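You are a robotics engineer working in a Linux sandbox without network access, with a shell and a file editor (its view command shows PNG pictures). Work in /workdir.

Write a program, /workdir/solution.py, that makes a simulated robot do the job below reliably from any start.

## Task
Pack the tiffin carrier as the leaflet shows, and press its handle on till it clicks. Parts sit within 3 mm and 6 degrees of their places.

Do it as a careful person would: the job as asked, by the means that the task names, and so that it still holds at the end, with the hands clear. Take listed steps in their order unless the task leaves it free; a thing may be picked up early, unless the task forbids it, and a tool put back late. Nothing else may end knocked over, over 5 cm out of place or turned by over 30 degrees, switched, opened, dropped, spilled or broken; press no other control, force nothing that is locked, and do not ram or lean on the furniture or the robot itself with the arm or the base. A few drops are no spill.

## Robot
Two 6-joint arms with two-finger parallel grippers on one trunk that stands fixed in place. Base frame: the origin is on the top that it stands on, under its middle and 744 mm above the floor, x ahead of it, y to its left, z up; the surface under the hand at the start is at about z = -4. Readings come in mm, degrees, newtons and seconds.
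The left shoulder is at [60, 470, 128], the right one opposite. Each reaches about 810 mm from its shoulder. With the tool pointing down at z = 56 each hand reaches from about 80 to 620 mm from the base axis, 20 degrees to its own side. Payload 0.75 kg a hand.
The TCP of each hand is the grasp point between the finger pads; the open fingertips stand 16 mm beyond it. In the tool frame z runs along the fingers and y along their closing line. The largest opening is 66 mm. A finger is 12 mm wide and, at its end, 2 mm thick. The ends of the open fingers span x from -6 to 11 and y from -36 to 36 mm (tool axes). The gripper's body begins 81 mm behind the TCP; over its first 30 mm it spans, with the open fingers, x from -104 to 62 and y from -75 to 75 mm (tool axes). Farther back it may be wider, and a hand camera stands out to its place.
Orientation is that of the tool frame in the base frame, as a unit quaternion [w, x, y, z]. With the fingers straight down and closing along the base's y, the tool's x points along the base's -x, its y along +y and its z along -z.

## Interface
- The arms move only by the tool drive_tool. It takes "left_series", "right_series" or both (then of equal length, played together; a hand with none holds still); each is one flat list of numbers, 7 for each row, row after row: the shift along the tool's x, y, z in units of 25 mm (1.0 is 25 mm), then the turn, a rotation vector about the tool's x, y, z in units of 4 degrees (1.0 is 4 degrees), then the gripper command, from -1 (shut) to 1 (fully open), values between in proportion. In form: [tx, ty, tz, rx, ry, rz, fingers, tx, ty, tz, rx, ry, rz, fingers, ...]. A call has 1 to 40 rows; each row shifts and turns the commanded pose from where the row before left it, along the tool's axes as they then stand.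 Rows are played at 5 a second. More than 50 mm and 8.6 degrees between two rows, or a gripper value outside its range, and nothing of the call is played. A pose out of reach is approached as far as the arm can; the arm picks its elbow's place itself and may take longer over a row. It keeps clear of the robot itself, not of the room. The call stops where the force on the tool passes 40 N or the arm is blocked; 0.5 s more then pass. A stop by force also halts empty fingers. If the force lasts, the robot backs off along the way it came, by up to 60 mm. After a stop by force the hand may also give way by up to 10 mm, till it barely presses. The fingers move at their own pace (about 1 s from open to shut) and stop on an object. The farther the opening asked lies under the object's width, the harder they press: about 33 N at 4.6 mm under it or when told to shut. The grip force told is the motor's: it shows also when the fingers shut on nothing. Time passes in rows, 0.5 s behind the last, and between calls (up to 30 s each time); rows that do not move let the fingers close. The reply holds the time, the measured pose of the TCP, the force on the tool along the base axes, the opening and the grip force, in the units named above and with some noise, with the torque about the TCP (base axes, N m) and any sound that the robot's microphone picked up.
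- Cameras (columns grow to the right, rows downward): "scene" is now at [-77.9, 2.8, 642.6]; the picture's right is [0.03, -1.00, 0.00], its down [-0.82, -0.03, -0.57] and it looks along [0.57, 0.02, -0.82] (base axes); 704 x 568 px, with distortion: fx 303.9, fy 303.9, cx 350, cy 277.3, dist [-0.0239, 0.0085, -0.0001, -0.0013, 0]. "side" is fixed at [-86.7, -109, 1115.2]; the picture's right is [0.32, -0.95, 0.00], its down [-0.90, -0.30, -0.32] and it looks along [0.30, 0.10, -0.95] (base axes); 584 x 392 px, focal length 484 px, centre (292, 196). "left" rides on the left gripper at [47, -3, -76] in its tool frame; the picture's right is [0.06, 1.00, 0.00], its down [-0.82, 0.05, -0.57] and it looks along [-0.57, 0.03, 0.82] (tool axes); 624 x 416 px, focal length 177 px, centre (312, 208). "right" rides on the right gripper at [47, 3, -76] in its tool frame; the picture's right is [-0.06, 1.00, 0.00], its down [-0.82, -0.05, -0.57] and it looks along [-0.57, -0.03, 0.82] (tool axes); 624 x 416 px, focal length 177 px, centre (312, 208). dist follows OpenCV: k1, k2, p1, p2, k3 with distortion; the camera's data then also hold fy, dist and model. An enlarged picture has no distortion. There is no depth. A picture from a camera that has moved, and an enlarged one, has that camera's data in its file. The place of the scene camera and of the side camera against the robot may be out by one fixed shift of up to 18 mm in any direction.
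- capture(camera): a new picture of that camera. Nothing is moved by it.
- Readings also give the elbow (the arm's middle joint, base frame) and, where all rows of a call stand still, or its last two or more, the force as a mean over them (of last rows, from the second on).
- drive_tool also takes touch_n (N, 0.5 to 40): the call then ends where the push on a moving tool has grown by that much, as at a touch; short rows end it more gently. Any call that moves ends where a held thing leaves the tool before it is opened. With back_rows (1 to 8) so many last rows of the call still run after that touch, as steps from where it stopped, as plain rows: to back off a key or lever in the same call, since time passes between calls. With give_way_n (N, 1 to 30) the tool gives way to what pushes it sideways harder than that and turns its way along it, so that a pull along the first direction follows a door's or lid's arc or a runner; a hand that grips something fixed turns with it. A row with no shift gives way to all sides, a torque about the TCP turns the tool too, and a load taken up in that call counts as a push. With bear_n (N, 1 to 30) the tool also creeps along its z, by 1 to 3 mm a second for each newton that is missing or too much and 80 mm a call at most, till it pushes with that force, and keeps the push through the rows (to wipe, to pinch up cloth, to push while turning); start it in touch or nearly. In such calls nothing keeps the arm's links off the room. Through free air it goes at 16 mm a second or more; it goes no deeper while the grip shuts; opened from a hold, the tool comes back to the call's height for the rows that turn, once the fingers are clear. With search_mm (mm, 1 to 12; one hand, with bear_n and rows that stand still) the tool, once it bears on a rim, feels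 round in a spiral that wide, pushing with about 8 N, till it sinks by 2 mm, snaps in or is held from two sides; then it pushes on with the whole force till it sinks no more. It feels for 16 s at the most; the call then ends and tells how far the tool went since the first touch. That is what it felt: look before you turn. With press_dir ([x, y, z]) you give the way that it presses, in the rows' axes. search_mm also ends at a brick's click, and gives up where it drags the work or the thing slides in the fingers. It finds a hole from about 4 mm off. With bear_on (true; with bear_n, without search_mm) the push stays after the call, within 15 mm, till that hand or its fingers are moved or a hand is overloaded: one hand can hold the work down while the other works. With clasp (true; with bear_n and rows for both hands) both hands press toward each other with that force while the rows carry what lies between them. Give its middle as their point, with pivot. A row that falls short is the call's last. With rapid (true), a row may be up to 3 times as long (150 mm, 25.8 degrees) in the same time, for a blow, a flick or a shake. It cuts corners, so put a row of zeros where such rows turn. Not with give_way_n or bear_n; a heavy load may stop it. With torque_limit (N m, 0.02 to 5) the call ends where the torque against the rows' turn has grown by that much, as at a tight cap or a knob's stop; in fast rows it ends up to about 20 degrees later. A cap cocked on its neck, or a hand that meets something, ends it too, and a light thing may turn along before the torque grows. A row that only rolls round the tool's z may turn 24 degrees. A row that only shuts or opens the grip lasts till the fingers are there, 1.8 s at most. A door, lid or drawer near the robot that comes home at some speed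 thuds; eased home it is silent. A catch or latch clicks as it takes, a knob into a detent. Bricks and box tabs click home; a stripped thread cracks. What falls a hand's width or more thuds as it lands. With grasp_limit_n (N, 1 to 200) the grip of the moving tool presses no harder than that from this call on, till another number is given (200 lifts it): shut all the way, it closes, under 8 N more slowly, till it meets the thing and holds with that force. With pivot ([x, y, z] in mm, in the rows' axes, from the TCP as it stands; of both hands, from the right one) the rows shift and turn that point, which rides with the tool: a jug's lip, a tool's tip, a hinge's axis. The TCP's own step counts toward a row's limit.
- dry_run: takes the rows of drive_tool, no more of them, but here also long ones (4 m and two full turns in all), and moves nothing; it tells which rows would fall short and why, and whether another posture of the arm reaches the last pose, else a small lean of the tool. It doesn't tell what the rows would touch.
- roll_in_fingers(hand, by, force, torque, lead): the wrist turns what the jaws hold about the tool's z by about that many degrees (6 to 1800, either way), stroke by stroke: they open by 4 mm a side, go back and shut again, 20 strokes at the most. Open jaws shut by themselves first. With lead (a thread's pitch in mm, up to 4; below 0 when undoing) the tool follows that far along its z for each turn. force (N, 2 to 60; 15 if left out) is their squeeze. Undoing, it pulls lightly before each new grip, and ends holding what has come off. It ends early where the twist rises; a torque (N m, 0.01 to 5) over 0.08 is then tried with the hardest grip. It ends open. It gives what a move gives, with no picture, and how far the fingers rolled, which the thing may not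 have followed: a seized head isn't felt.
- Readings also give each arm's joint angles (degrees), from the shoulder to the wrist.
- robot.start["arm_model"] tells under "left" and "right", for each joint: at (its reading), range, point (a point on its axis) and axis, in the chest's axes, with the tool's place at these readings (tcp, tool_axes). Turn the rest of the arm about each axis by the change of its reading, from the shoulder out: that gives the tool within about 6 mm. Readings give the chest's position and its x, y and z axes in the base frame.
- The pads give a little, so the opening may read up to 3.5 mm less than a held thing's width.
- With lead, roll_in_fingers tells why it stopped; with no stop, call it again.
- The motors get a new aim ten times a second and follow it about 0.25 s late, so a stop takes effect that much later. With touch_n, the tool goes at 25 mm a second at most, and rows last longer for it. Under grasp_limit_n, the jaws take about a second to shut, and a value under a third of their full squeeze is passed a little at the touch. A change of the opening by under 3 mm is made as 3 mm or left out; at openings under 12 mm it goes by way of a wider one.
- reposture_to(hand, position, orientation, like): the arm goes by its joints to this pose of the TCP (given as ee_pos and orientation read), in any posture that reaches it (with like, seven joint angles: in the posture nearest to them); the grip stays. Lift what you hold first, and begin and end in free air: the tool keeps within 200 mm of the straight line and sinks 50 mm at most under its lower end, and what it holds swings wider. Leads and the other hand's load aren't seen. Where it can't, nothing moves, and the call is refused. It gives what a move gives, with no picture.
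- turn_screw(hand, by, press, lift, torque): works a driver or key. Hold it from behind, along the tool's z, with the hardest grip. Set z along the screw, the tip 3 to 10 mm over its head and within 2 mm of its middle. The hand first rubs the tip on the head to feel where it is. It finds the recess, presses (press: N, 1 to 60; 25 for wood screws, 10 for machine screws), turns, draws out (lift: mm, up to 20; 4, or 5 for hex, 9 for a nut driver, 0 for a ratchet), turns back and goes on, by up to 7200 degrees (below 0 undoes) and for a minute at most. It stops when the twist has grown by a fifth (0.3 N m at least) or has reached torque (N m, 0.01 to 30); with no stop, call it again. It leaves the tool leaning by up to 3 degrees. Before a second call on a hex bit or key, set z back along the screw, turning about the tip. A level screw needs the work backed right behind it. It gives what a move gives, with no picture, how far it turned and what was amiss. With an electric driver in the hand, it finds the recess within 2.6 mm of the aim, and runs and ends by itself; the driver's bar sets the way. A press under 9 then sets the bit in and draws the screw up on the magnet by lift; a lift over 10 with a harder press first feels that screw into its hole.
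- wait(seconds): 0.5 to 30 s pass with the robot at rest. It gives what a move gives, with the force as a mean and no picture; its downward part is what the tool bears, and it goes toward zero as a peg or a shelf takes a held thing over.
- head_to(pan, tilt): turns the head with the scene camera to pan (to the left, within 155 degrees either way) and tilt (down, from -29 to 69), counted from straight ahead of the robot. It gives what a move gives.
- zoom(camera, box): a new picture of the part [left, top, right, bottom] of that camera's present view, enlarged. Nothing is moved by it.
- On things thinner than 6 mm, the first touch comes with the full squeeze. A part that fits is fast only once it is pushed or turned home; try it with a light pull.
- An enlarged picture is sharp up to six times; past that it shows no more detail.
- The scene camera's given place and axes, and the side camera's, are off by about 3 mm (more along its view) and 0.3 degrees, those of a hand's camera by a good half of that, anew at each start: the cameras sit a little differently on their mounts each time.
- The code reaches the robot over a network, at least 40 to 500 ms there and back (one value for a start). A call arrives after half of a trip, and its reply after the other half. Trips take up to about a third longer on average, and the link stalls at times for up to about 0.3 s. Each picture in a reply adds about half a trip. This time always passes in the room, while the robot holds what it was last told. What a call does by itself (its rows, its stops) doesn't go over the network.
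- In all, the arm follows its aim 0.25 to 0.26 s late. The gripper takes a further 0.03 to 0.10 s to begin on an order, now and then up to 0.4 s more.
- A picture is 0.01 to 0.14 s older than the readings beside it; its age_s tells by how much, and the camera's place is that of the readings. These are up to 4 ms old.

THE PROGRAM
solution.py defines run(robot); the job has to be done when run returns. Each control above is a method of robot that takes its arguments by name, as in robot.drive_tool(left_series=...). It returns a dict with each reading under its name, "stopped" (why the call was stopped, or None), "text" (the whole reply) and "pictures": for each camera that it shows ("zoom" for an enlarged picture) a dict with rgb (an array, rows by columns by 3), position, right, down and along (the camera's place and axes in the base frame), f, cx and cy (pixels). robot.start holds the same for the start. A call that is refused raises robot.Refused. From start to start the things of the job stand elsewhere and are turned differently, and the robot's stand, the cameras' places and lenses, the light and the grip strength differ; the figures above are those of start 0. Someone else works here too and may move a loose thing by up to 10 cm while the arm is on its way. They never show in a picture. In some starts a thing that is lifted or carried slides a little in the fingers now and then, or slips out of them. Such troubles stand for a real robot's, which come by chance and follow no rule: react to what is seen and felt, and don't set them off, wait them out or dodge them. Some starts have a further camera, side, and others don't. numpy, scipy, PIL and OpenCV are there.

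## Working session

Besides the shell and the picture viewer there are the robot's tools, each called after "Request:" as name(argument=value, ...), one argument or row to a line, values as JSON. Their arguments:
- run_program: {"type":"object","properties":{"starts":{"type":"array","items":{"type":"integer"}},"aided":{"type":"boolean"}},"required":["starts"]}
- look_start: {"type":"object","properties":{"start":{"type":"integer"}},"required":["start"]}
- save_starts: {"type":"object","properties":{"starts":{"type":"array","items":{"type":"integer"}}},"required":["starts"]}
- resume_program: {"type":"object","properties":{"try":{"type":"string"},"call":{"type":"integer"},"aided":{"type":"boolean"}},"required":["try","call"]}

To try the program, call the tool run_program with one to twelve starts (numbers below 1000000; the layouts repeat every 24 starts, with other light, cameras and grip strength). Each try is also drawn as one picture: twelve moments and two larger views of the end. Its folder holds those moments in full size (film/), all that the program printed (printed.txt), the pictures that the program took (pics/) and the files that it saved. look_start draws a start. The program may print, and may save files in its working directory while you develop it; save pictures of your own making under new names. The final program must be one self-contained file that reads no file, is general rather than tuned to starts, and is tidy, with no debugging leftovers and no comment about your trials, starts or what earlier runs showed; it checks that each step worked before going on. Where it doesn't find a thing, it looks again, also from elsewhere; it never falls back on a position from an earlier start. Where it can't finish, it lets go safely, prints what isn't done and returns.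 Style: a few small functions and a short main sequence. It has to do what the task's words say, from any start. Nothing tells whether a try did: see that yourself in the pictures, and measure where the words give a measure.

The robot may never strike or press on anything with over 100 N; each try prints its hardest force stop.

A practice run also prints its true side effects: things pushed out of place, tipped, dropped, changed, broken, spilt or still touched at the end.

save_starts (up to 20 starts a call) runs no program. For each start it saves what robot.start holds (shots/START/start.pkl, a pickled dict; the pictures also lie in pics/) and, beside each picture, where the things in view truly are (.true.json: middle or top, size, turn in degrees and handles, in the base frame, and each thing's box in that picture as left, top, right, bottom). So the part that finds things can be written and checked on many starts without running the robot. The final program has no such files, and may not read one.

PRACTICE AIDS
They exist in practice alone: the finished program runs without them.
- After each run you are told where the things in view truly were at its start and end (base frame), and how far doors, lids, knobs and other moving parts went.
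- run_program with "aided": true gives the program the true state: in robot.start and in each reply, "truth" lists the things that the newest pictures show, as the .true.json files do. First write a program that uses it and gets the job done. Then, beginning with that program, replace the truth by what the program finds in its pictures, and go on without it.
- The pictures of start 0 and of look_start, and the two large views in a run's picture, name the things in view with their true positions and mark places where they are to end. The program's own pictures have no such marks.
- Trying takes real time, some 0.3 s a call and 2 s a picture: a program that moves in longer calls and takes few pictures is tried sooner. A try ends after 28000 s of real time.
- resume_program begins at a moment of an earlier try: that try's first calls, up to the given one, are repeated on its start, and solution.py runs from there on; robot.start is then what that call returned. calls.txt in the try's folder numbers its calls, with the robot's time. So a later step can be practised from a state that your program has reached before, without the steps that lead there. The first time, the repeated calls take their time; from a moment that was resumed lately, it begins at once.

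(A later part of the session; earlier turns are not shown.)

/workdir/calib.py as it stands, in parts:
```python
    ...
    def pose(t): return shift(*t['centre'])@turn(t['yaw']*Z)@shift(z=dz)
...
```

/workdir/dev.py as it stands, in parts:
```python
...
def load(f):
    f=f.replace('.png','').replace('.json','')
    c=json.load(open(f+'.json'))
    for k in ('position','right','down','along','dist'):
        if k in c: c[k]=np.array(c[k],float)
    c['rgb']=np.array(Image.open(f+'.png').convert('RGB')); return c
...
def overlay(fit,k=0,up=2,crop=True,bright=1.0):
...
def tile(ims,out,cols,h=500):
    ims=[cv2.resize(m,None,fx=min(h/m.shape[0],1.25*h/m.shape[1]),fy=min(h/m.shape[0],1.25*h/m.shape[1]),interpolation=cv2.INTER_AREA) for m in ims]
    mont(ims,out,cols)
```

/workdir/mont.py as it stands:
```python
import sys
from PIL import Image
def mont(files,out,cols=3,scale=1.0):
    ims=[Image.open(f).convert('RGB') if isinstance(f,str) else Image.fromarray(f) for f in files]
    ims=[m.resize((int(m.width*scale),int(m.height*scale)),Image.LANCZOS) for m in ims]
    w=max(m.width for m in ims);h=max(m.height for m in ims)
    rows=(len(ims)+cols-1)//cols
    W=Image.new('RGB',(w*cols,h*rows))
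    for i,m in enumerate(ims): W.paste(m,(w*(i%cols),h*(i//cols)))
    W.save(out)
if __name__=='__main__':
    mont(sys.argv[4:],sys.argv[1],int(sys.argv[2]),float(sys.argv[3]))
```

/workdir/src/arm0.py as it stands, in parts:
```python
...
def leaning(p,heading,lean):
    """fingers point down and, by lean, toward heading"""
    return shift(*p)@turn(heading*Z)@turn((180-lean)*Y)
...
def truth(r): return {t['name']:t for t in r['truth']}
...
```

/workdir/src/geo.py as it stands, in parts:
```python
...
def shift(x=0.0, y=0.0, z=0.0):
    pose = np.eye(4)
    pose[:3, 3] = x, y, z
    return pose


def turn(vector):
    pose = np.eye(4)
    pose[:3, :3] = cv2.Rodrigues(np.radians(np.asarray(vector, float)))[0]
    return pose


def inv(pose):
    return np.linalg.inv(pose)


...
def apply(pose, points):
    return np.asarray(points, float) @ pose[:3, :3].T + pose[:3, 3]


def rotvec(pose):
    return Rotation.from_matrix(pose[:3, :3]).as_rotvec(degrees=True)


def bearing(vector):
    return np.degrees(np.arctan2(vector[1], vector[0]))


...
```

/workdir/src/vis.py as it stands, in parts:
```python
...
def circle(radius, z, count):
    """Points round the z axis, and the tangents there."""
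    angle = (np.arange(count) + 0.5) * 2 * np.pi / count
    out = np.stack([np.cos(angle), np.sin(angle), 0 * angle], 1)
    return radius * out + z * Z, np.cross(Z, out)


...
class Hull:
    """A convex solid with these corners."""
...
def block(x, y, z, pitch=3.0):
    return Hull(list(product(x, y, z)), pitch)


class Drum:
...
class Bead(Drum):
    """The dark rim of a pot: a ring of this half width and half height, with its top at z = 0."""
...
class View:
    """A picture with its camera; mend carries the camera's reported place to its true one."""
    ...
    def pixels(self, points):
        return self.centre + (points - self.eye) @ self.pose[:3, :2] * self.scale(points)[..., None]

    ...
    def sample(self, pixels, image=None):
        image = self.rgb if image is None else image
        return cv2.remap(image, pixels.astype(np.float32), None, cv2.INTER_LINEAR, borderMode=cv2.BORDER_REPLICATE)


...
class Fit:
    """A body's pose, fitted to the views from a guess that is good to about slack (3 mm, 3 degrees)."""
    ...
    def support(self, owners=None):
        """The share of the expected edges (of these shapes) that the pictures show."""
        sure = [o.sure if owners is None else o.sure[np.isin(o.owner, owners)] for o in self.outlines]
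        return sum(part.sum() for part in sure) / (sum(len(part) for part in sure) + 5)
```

Request:
run_program(
  starts=[1,2,3,8],
)

```text
start 1: the program ran to its end; ended at 86 s after 28 calls; force stops 0; side effects: none; picture: runs/009_start1/film.png
truly, at the start (base frame, mm): tiffin frame middle [380.0, 15.0, 124.0], turned -91.0 degrees; yellow tiffin pot middle [272.0, -433.0, 32.0], turned 4.0 degrees; green tiffin pot middle [414.0, 226.0, 32.0], turned -95.0 degrees; blue tiffin pot middle [357.0, -154.0, 32.0], turned -74.0 degrees; pink tiffin pot middle [226.0, 434.0, 32.0], turned 65.0 degrees; chilli sauce cup middle [431.0, 391.0, 20.0], turned -52.0 degrees; tiffin lid middle [165.0, -149.0, 18.0], turned -111.0 degrees; carrying handle middle [258.0, 221.0, 32.0], turned -5.0 degrees; tiffin parts board middle [363.0, -261.0, -2.0], turned -72.0 degrees; tiffin parts board middle [336.0, 299.0, -2.0], turned -95.0 degrees; tiffin leaflet middle [604.0, 38.0, 126.0], turned -86.0 degrees
truly, at the end (base frame, mm): tiffin frame middle [380.0, 15.0, 124.0], turned -91.0 degrees; yellow tiffin pot middle [272.0, -433.0, 32.0], turned 4.0 degrees; green tiffin pot middle [414.0, 226.0, 32.0], turned -95.0 degrees; blue tiffin pot middle [357.0, -154.0, 32.0], turned -74.0 degrees; pink tiffin pot middle [226.0, 434.0, 32.0], turned 65.0 degrees; chilli sauce cup middle [431.0, 391.0, 20.0], turned -52.0 degrees; tiffin lid middle [165.0, -149.0, 18.0], turned -111.0 degrees; carrying handle middle [258.0, 221.0, 32.0], turned -5.0 degrees
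r [330, 0, 200] half [0.15 0.45 0.2  0.3  0.1  0.15] mid [-0.08  0.19 -0.22  0.11 -0.02  0.02]
r [560, 0, 150] half [0.1  0.9  0.4  0.2  0.15 0.1 ] mid [ 0.08 -0.56 -0.05 -0.57 -0.14  0.66]
r [660, 0, 310] half [0.2 1.1 0.3 0.3 0.2 0.1] mid [-0.01 -1.    0.47  0.11 -0.67 -0.02]
l [330, 0, 200] half [0.   0.6  0.55 0.3  0.3  0.  ] mid [-0.73 -0.16 -0.17  0.91 -0.02 -1.13]
l [560, 0, 150] half [0.25 1.   0.55 0.5  0.2  0.7 ] mid [-0.17 -0.66 -0.1   1.63 -0.29 -1.54]
l [660, 0, 310] half [0.15 1.15 0.65 0.15 0.55 0.  ] mid [-0.36 -1.05  0.02  0.86 -0.42 -0.42]

start 2: the program ran to its end; ended at 96 s after 28 calls; force stops 0; side effects: none; picture: runs/009_start2/film.png
truly, at the start (base frame, mm): tiffin frame middle [406.0, -30.0, 127.0], turned -91.0 degrees; yellow tiffin pot middle [377.0, -430.0, 35.0], turned 4.0 degrees; green tiffin pot middle [439.0, 195.0, 35.0], turned -101.0 degrees; blue tiffin pot middle [420.0, -250.0, 35.0], turned -75.0 degrees; pink tiffin pot middle [235.0, 374.0, 35.0], turned 29.0 degrees; chilli sauce cup middle [425.0, 385.0, 23.0], turned 7.0 degrees; tiffin lid middle [209.0, -298.0, 24.0], turned 33.0 degrees; carrying handle middle [283.0, 205.0, 35.0], turned -11.0 degrees; tiffin parts board middle [368.0, 275.0, 1.0], turned -101.0 degrees; tiffin parts board middle [353.0, -330.0, 1.0], turned -75.0 degrees; tiffin leaflet middle [630.0, -18.0, 129.0], turned -88.0 degrees
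truly, at the end (base frame, mm): tiffin frame middle [406.0, -30.0, 127.0], turned -91.0 degrees; yellow tiffin pot middle [377.0, -430.0, 35.0], turned 4.0 degrees; green tiffin pot middle [439.0, 195.0, 35.0], turned -101.0 degrees; blue tiffin pot middle [420.0, -250.0, 35.0], turned -75.0 degrees; pink tiffin pot middle [235.0, 374.0, 35.0], turned 29.0 degrees; chilli sauce cup middle [425.0, 385.0, 23.0], turned 7.0 degrees; tiffin lid middle [209.0, -298.0, 24.0], turned 33.0 degrees; carrying handle middle [283.0, 205.0, 35.0], turned -11.0 degrees; tiffin parts board middle [353.0, -330.0, 1.0], turned -75.0 degrees
r [330, 0, 200] half [0.05 0.8  0.5  0.35 0.2  0.1 ] mid [ 0.95 -0.08 -0.09 -1.55 -0.24  1.3 ]
r [560, 0, 150] half [0.1  1.05 0.55 0.65 0.4  0.5 ] mid [ 0.2  -0.82  0.03 -2.55 -0.42  1.8 ]
r [660, 0, 310] half [0.1  1.3  0.6  0.3  0.2  0.05] mid [ 0.7  -0.93 -0.16 -1.5  -0.31  0.65]
l [330, 0, 200] half [0.   0.4  0.2  0.15 0.05 0.05] mid [-0.4   0.02 -0.29  1.05  0.01 -0.55]
l [560, 0, 150] half [0.25 0.85 0.5  0.55 0.25 0.65] mid [-0.35 -0.72  0.08  2.75 -0.47 -2.15]
l [660, 0, 310] half [0.15 1.   0.4  0.15 0.15 0.05] mid [-0.45 -0.93 -0.16  1.05 -0.16 -0.35]

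start 3: the program ran to its end; ended at 88 s after 28 calls; force stops 0; side effects: none; picture: runs/009_start3/film.png
truly, at the start (base frame, mm): tiffin frame middle [380.0, -71.0, 127.0], turned -83.0 degrees; yellow tiffin pot middle [292.0, -484.0, 35.0], turned 177.0 degrees; green tiffin pot middle [450.0, 180.0, 35.0], turned -109.0 degrees; blue tiffin pot middle [433.0, -374.0, 35.0], turned 99.0 degrees; pink tiffin pot middle [337.0, 358.0, 35.0], turned -109.0 degrees; chilli sauce cup middle [493.0, 312.0, 24.0], turned 168.0 degrees; tiffin lid middle [203.0, -255.0, 25.0], turned 46.0 degrees; carrying handle middle [297.0, 213.0, 35.0], turned -19.0 degrees; tiffin parts board middle [391.0, 270.0, 2.0], turned -109.0 degrees; tiffin leaflet middle [618.0, -61.0, 129.0], turned -93.0 degrees; tiffin parts board middle [323.0, -367.0, 2.0], turned -83.0 degrees
truly, at the end (base frame, mm): tiffin frame middle [380.0, -71.0, 127.0], turned -83.0 degrees; yellow tiffin pot middle [292.0, -484.0, 35.0], turned 177.0 degrees; green tiffin pot middle [450.0, 180.0, 35.0], turned -109.0 degrees; blue tiffin pot middle [433.0, -374.0, 35.0], turned 99.0 degrees; pink tiffin pot middle [337.0, 358.0, 35.0], turned -109.0 degrees; chilli sauce cup middle [493.0, 312.0, 24.0], turned 168.0 degrees; tiffin lid middle [203.0, -255.0, 25.0], turned 46.0 degrees; carrying handle middle [297.0, 213.0, 35.0], turned -19.0 degrees; tiffin leaflet middle [618.0, -61.0, 129.0], turned -93.0 degrees
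r [330, 0, 200] half [0.05 0.6  0.45 0.35 0.15 0.25] mid [ 0.92  0.05 -0.31 -1.34  0.07  1.12]
r [560, 0, 150] half [0.15 1.   0.5  0.5  0.15 0.35] mid [ 0.23 -0.73 -0.12 -2.97 -0.2   2.51]
r [660, 0, 310] half [0.15 1.3  0.65 0.1  0.3  0.  ] mid [ 0.44 -1.01 -0.1  -1.19 -0.14  0.58]
l [330, 0, 200] half [0.2  0.55 0.3  0.05 0.2  0.4 ] mid [-1.03  0.1  -0.36  1.16 -0.08 -1.33]
l [560, 0, 150] half [0.15 0.9  0.25 0.15 0.2  0.45] mid [-0.27 -0.63 -0.17  2.18 -0.25 -1.59]
l [660, 0, 310] half [0.15 1.2  0.5  0.2  0.4  0.1 ] mid [-0.66 -0.81 -0.35  1.31 -0.14 -0.52]

start 8: the program ran to its end; ended at 87 s after 28 calls; force stops 0; side effects: none; picture: runs/009_start8/film.png
truly, at the start (base frame, mm): tiffin frame middle [371.0, 50.0, 124.0], turned -90.0 degrees; yellow tiffin pot middle [284.0, -353.0, 32.0], turned 137.0 degrees; green tiffin pot middle [434.0, 267.0, 32.0], turned -101.0 degrees; blue tiffin pot middle [405.0, -170.0, 32.0], turned -91.0 degrees; pink tiffin pot middle [371.0, 454.0, 32.0], turned -10.0 degrees; chilli sauce cup middle [477.0, 427.0, 20.0], turned -7.0 degrees; tiffin lid middle [166.0, -117.0, 21.0], turned 24.0 degrees; carrying handle middle [278.0, 277.0, 32.0], turned -11.0 degrees; tiffin parts board middle [363.0, 347.0, -2.0], turned -101.0 degrees; tiffin parts board middle [319.0, -228.0, -2.0], turned -91.0 degrees; tiffin leaflet middle [609.0, 42.0, 126.0], turned -94.0 degrees
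truly, at the end (base frame, mm): tiffin frame middle [371.0, 50.0, 124.0], turned -90.0 degrees; yellow tiffin pot middle [284.0, -353.0, 32.0], turned 137.0 degrees; green tiffin pot middle [434.0, 267.0, 32.0], turned -101.0 degrees; blue tiffin pot middle [405.0, -170.0, 32.0], turned -91.0 degrees; pink tiffin pot middle [371.0, 454.0, 32.0], turned -10.0 degrees; chilli sauce cup middle [477.0, 427.0, 20.0], turned -7.0 degrees; tiffin lid middle [166.0, -117.0, 21.0], turned 24.0 degrees; carrying handle middle [278.0, 277.0, 32.0], turned -11.0 degrees; tiffin parts board middle [363.0, 347.0, -2.0], turned -101.0 degrees
r [330, 0, 200] half [0.05 0.55 0.35 0.25 0.35 0.05] mid [ 0.01 -0.13  0.15 -0.07 -0.37  0.01]
r [560, 0, 150] half [0.15 1.   0.45 0.05 0.4  0.05] mid [-0.12 -0.57  0.22  0.88 -0.5  -0.96]
r [660, 0, 310] half [0.15 1.   0.15 0.4  0.1  0.15] mid [ 0.08 -1.22  0.86 -0.22 -0.89 -0.02]
l [330, 0, 200] half [0.15 0.6  0.55 0.5  0.25 0.2 ] mid [-0.19  0.02 -0.15  0.48 -0.07 -0.24]
l [560, 0, 150] half [0.25 0.95 0.5  0.45 0.2  0.65] mid [-0.12 -0.62  0.07  1.18 -0.5  -0.76]
l [660, 0, 310] half [0.05 1.1  0.5  0.45 0.2  0.1 ] mid [-0.22 -1.12  0.51  0.63 -0.79 -0.37]
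```

```bash
cd /workdir
cat > src/parts.py <<'E'
from vis import *

SIDES = (-1, 1)
LUG = [(9.45, -8.4), (12.65, -8.4), (12.65, -21), (12, -21), (9.45, -14.9)]
POT = [Bead(53.45, 1.93, 1.34, 1.5), Drum(54.9, (-48.8, -2.7), rims=[0]),
       *[Hull([(i * x, j * y, z) for x in (54.6, 68) for y, z in LUG], 2.2) for i in SIDES for j in SIDES]]
FRAME = [Drum(65.73, (0, 5.1), count=100), Drum(54.93, (5.1, 11.4), count=100), Drum(51.85, (5.1, 11.4), rims=[1], count=100),
         *[block((58 * i, 61 * i), (-7.7, 7.7), (5.1, 243.5), 4) for i in SIDES],
         *[block((58 * i, 61 * i), (-6, 6), (243.5, 260.2), 2) for i in SIDES]]
HANDLE = [block((-70, 70), (-13, 13), (0, 8)), Drum(8.8, (-27.9, 27.9), shift(z=48) @ turn(90 * Y), rims=[]),
          Drum(7.8, (-29.4, 29.4), shift(z=48) @ turn(90 * Y), count=12),
          *[block((57.3 * i, 61.7 * i), (-6.7, 6.7), (7.5, 8), 1.5) for i in SIDES],
          *[Drum(2.9, (8, 36), shift(45 * i), rims=[], count=40) for i in SIDES]]
LID = [Drum(55, (7, 10.3), rims=[1], count=90), Drum(12.76, (18.9, 35.5), count=40)]
CUP = [Drum(22, (27.3, 33)), Drum(21.05, (1, 27.3), rims=[0])]
E
cat > t1.py <<'E'
from dev import *
from parts import *
from arm0 import leaning
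np.set_printoptions(precision=1)
d=pickle.load(open('shots/1/start.pkl','rb')); q=d['right_orientation']
T0=shift(*d['right_ee_pos'])@turn(Rotation.from_quat([*q[1:],q[0]]).as_rotvec(degrees=True)); mount=inv(T0)@View(d['pictures']['right']).pose
ims=[]
for n,(x,y,z,yaw) in ((13,(357,-154,32,-74)),(19,(374,-138,33,-51)),(24,(366,-142,157,-50))):
    v=View(load(f'runs/006_start1/pics/{n:03d}_right')); g=shift(x,y,z+28.5)@turn(yaw*Z); T=v.pose@inv(mount)
    fs=[Fit(POT,g,[v],[10,10,10,4,4,1],reach=6,start=[a,b,c,0,0,0]) for a in(-7,0,7) for b in(-7,0,7) for c in (-5,0,5)]
    f=max(fs,key=lambda f:f.support()); G=inv(f.pose)@T; G=turn((-90-bearing(G[:3,2]))*Z)@G
    print(f.twist,f.support(),f.doubt,'TCP in pot',G[:3,3],'rot err',rotvec(G@inv(leaning([0,0,0],-90,48)))); ims.append(overlay(f))
# finger outline in tool frame
L=pickle.load(open('runs/005_start1/log.pkl','rb')); fs=sorted(glob.glob('runs/005_start1/pics/*zoom.png'))
for k,ax,off,pts in ((1,1,33,[(1007,494),(1026,493),(937,358),(1055,352),(950,315),(1036,308)]),(1,1,75,[(945,258),(1046,247),(1030,305),(948,312)]),(1,1,0,[(1107,265),(1096,292),(1069,277),(1082,254),(912,285),(905,195),(1000,190),(898,160),(1018,187)]),(1,1,21,[(747,238),(780,280),(862,232),(830,190)]),(0,0,0,[(270,488),(408,470),(203,370),(447,345),(243,335),(402,322),(166,272),(168,316),(468,283),(273,200),(347,200)]),(2,0,0,[(1676,482),(1615,370),(1713,365),(1650,335),(1675,333)])):
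    v=View(load(fs[k])); P=inv(L[k])@v.pose; o=[]
    for u in pts:
        r=P[:3,:3]@[*((np.array(u)-[668*k,0])/.95-v.centre)/v.f,1]; e=P[:3,3]; p=e+r*(off*np.sign(e[ax])-e[ax])/r[ax]; o.append((int(round(p[1-ax])),int(round(p[2]))))
    print(k,off,o)
tile(ims,'pics/m.png',3,450)
E
python3 t1.py
```

```text
[ 3.8 -2.6 -3.5 -1.  -0.4  0.3] 0.6448736248568998 [1.3 1.3 0.7 0.7 1.1 0.6] TCP in pot [ 50.7 -13.9  71.4] rot err [-0.9  1.1  1. ]
[ 1.3 -6.8 -4.7  0.1 -1.5 -0.2] 0.38533452346068553 [0.3 0.4 0.2 0.2 0.2 0.7] TCP in pot [55.   3.5  3.8] rot err [-0.6 -0.6 -0.5]
[ 0.2 -3.  -2.  -2.3 -0.3 -0.1] 0.4271525583691162 [0.2 0.3 0.2 0.1 0.2 0.7] TCP in pot [53.2  3.7  3.2] rot err [0.5 0.5 0.4]
1 33 [(-4, 10), (4, 11), (-30, -56), (25, -53), (-22, -76), (18, -74)]
1 75 [(-19, -102), (25, -102), (16, -78), (-20, -79)]
1 0 [(56, -90), (49, -77), (36, -86), (44, -97), (-42, -91), (-42, -137), (6, -134), (-43, -155), (16, -135)]
1 21 [(-115, -122), (-102, -101), (-61, -119), (-74, -141)]
0 0 [(40, 13), (-30, 13), (66, -50), (-57, -47), (45, -65), (-35, -61), (80, -100), (81, -78), (-71, -77), (23, -130), (-14, -126)]
2 0 [(-5, 11), (-29, -47), (20, -44), (-10, -63), (2, -62)]
```

View /workdir/pics/m.png

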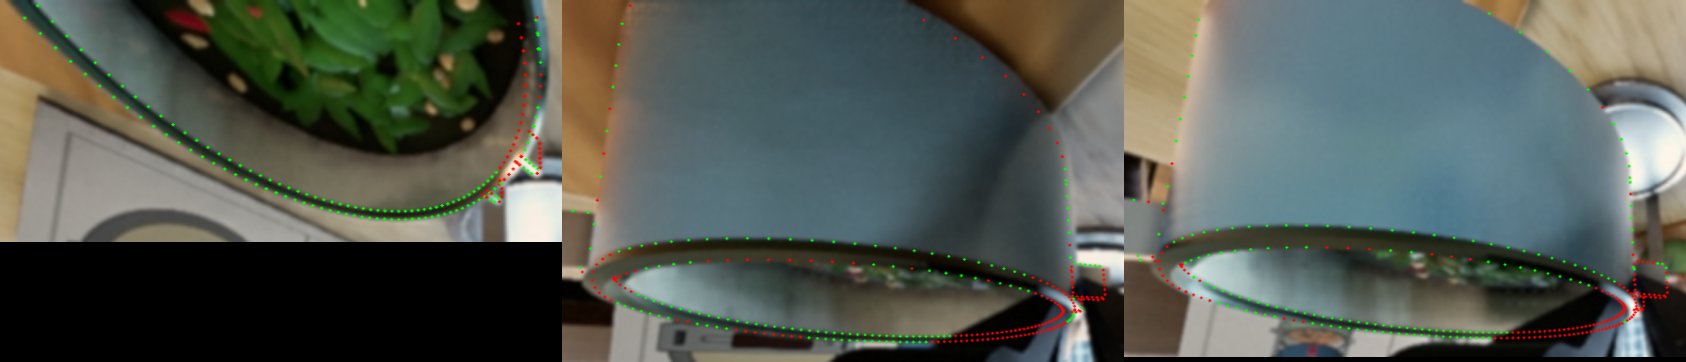

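```bash
cd /workdir
python3 -c "
from dev import *
z=lambda s,k: sorted(glob.glob(f'runs/007_start{s}/pics/*zoom.png'))[k]
mont([z(22,0),z(22,9),z(4,9),z(23,0),z(13,1),z(5,0)],'pics/m.png',3,0.9)
for s in (22,4): print([t for t in json.load(open(f'runs/007_start{s}/truth.json')) if 'handle' in t['name'] or 'frame' in t['name']])"
```

```text
[{'name': 'tiffin frame', 'centre': [406.0, 16.0, 122.0], 'size': [132.0, 132.0, 261.0], 'yaw': -100.0, 'tilt': 0, 'foot_top_z': [-8.0, 253.0]}, {'name': 'carrying handle', 'centre': [183.0, 251.0, 8.0], 'size': [140.0, 26.0, 57.0], 'yaw': 79.0, 'tilt': 83, 'foot_top_z': [-8.0, 25.0]}]
[{'name': 'tiffin frame', 'centre': [368.0, -76.0, 121.0], 'size': [132.0, 132.0, 261.0], 'yaw': -96.0, 'tilt': 0, 'foot_top_z': [-10.0, 251.0]}, {'name': 'carrying handle', 'centre': [139.0, 22.0, 1.0], 'size': [140.0, 26.0, 57.0], 'yaw': 89.0, 'tilt': 96, 'foot_top_z': [-15.0, 17.0]}]
```

View /workdir/pics/m.png

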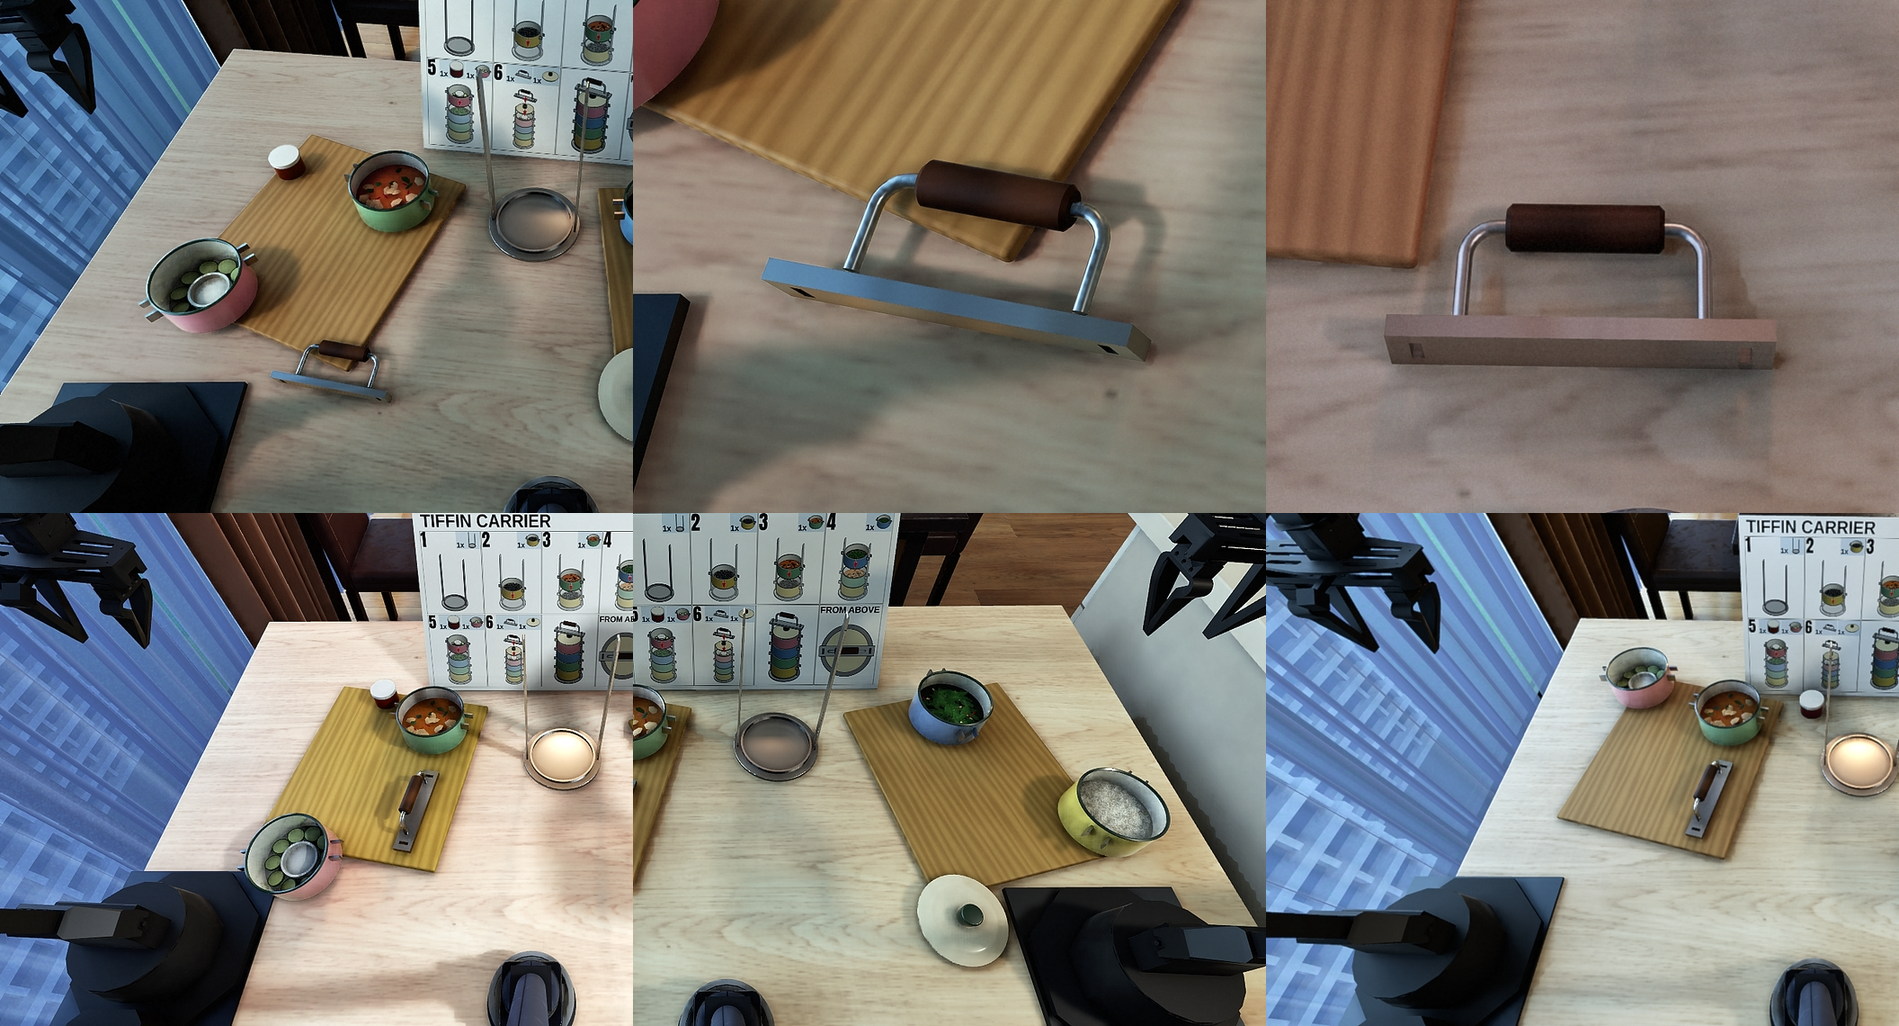

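```bash
cd /workdir
cat > t1.py <<'E'
from dev import *
from parts import *
ims=[]
for s,lean in ((7,25),(11,25)):
    t=[t for t in json.load(open(f'runs/007_start{s}/truth.json')) if 'leaf' in t['name']] or [t for t in json.load(open(f'shots/{s}/pics/000_scene.true.json'))['things'] if 'leaf' in t['name']]
    t=t[0]; off={7:[1.5,-9.5,-2],11:[7,9,3]}[s]
    v=View(load(sorted(glob.glob(f'runs/007_start{s}/pics/*zoom.png'))[12]))
    P=shift(*off)@shift(*t['centre'][:2],t['foot_top_z'][0])@turn((t['yaw']+90)*Z)@shift(-80)@turn(lean*Y)
    a,b=np.meshgrid(np.arange(240,-240,-.5),np.arange(320,-20,-.5))
    im=v.sample(v.pixels(apply(P,np.stack([0*a,a,b],-1)))).astype(np.uint8)
    for y in range(-200,201,50):
        for z in range(0,301,50): cv2.circle(im,(2*(240-y),2*(320-z)),2,(255,0,0),-1)
    ims.append(im)
mont(ims,'pics/m.png',2)
E
python3 t1.py
```

```text
(no output)
```

View /workdir/pics/m.png

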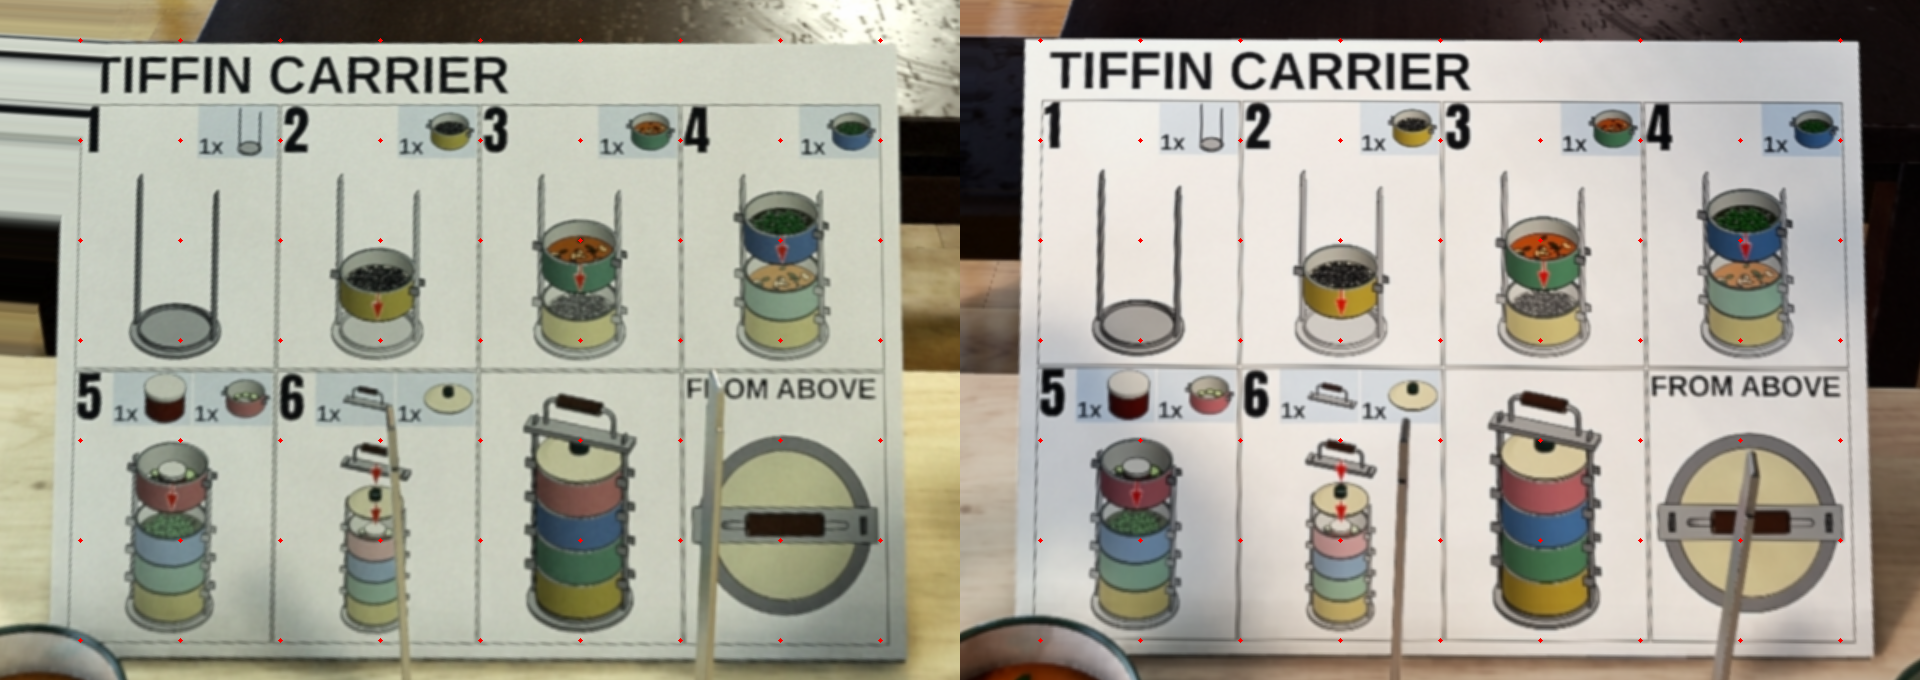

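```bash
cd /workdir && ls && for f in src/geo.py src/arm0.py; do echo "=== $f"; cat $f; done
```

```text
a.txt
b.txt
calib.py
dev.py
lay.py
mont.py
pics
runs
shots
solution.py
src
start0
t1.py
=== src/geo.py
import cv2
import numpy as np
from scipy.spatial.transform import Rotation

X, Y, Z = np.eye(3)


# ---------------------------------------------------------------- poses (4 x 4; mm and degrees)

def shift(x=0.0, y=0.0, z=0.0):
    pose = np.eye(4)
    pose[:3, 3] = x, y, z
    return pose


def turn(vector):
    pose = np.eye(4)
    pose[:3, :3] = cv2.Rodrigues(np.radians(np.asarray(vector, float)))[0]
    return pose


def inv(pose):
    return np.linalg.inv(pose)


def norm(vectors):
    return np.linalg.norm(vectors, axis=-1)


def unit(vectors):
    return vectors / (norm(vectors)[..., None] + 1e-12)


def apply(pose, points):
    return np.asarray(points, float) @ pose[:3, :3].T + pose[:3, 3]


def rotvec(pose):
    return Rotation.from_matrix(pose[:3, :3]).as_rotvec(degrees=True)


def bearing(vector):
    return np.degrees(np.arctan2(vector[1], vector[0]))


def tilt(pose):
    return np.degrees(np.arccos(np.clip(pose[2, 2], -1, 1)))


def wrap(angle, period=360):
    return (angle + period / 2) % period - period / 2


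def between(a, b, part):
    """The pose that lies this part of the way from a to b."""
    step = inv(a) @ b
    return a @ shift(*part * step[:3, 3]) @ turn(part * rotvec(step))


def line(a, b, mm=20, degrees=5):
    """Poses from just after a up to b, in steps no longer than given."""
    step = inv(a) @ b
    count = int(max(norm(step[:3, 3]) / mm, norm(rotvec(step)) / degrees)) + 1
    return [between(a, b, (i + 1) / count) for i in range(count)]
=== src/arm0.py
from geo import *
UPPER_ARM, ELBOW_SET, FOREARM, HAND = 305.9, 11.22, 300.0, 199.7
STICTION = np.array([0.1, 0.2, 0.35, 0.3, 0.5, 0.3])
LOG=[]
class Arm:
    def __init__(self, robot, side):
        self.robot, self.side, self.sign = robot, side, 1 if side == "left" else -1
        model = robot.start["arm_model"][side] if "arm_model" in robot.start else {"point":[0,[60,470*self.sign,0]]}
        self.shoulder = np.add(robot.start["chest position"], model["point"][1])
        self.lead = np.zeros(6)
        self.read(robot.start)
        self.fingers = 1.0 if self.squeeze<3 else -1.0
        self.C=self.pose

    def read(self, reply):
        w, x, y, z = reply[self.side + "_orientation"]
        self.pose = shift(*reply[self.side + "_ee_pos"]) @ turn(Rotation.from_quat([x, y, z, w]).as_rotvec(degrees=True))
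        self.opening = reply[self.side + "_grip_width"]
        self.squeeze = reply[self.side + "_gripper_force"]
        self.force = np.array(reply.get(self.side + "_mean force", reply[self.side + "_ft_force"]))
        self.angles = np.delete(reply[self.side + "_joint angles"], 2) * [-self.sign, 1, 1, -self.sign, 1, -self.sign]
        self.reply=reply
        return reply

    def forward(self, q):
        elbow = shift(*self.shoulder) @ turn(q[0] * Z) @ turn((q[1] + ELBOW_SET) * Y) @ shift(z=UPPER_ARM)
        wrist = elbow @ turn((q[2] - ELBOW_SET) * Y) @ shift(z=FOREARM)
        return wrist @ turn(q[3] * Z) @ turn(q[4] * Y) @ turn(q[5] * Z) @ shift(z=HAND)

    def joints(self, pose):
        wrist = pose[:3, 3] - HAND * pose[:3, 2] - self.shoulder
        reach = norm(wrist)
        bend = np.arccos(np.clip((reach**2 - UPPER_ARM**2 - FOREARM**2) / (2 * UPPER_ARM * FOREARM), -1, 1))
        lean = np.arccos(wrist[2] / reach) - np.arctan2(FOREARM * np.sin(bend), UPPER_ARM + FOREARM * np.cos(bend))
        lean, bend = np.degrees([lean, bend])
        m = turn(-(lean + bend) * Y) @ turn(-bearing(wrist) * Z) @ pose
        return np.array([bearing(wrist), lean - ELBOW_SET, bend + ELBOW_SET,
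                         bearing(m[:2, 2]), tilt(m), bearing([-m[2, 0], m[2, 1]])])

    def play(self, poses, **options):
        """dev: absolute commanded poses"""
        rows=[]
        for p in poses:
            s=inv(self.C)@p; self.C=p
            rows.append([*s[:3,3]/25,*rotvec(s)/4,self.fingers])
        for i in range(0,len(rows),40):
            r=self.read(self.robot.drive_tool(**{self.side+"_series":np.ravel(rows[i:i+40]).tolist()},**options))
            LOG.append((self.side,self.C.copy(),self.pose.copy(),self.angles.copy(),self.force.copy(),r[self.side+'_ft_torque']))
            if r['stopped']: print('STOP',r['stopped']); self.C=self.pose; break
        return r
    def go(self,T,mm=20,deg=5,**k): return self.play(line(self.C,T,mm,deg)+[T]*2,**k)
    def swing(self,T):
        a,b=self.joints(self.C),self.joints(T); n=int(abs(a-b).max()/3)+1
        P=[self.C]
        for i in range(n): P+=line(P[-1],self.forward(a+(b-a)*(i+1)/n),40,8)
        return self.play(P[1:]+[T]*2)
    def grip(self,mm,**k):
        self.fingers=mm/33-1; return self.play([self.C]*3,**k)
    def show(self,tag):
        print(tag,self.side,'t',self.reply['time_s'],self.pose[:3,3],'F',self.force,self.reply[self.side+'_ft_torque'],'q',self.angles,'cmd-q',self.joints(self.C)-self.angles,'grip',self.opening,self.squeeze)
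DOWN=turn(180*Y)
def leaning(p,heading,lean):
    """fingers point down and, by lean, toward heading"""
    return shift(*p)@turn(heading*Z)@turn((180-lean)*Y)
def zoom_at(robot,name,cam,p,rad):
    d=np.asarray(p)-cam['position']; z=d@cam['along']; u=cam['cx']+cam['f']*(d@cam['right'])/z; v=cam['cy']+cam['f']*(d@cam['down'])/z; s=cam['f']*rad/z
    H,W=cam['rgb'].shape[:2]; s=min(max(s,H/12),H/2-1); a=W/H
    u=np.clip(u,s*a,W-s*a); v=np.clip(v,s,H-s)
    return robot.zoom(camera=name,box=[int(u-s*a),int(v-s),int(u+s*a),int(v+s)])
def truth(r): return {t['name']:t for t in r['truth']}
def park(a):
    a.go(shift(*(unit((a.shoulder-a.pose[:3,3])*[1,1,0])*60+[0,0,30]))@a.C)
    a.swing(leaning([330,470*a.sign,300],0,0))
```

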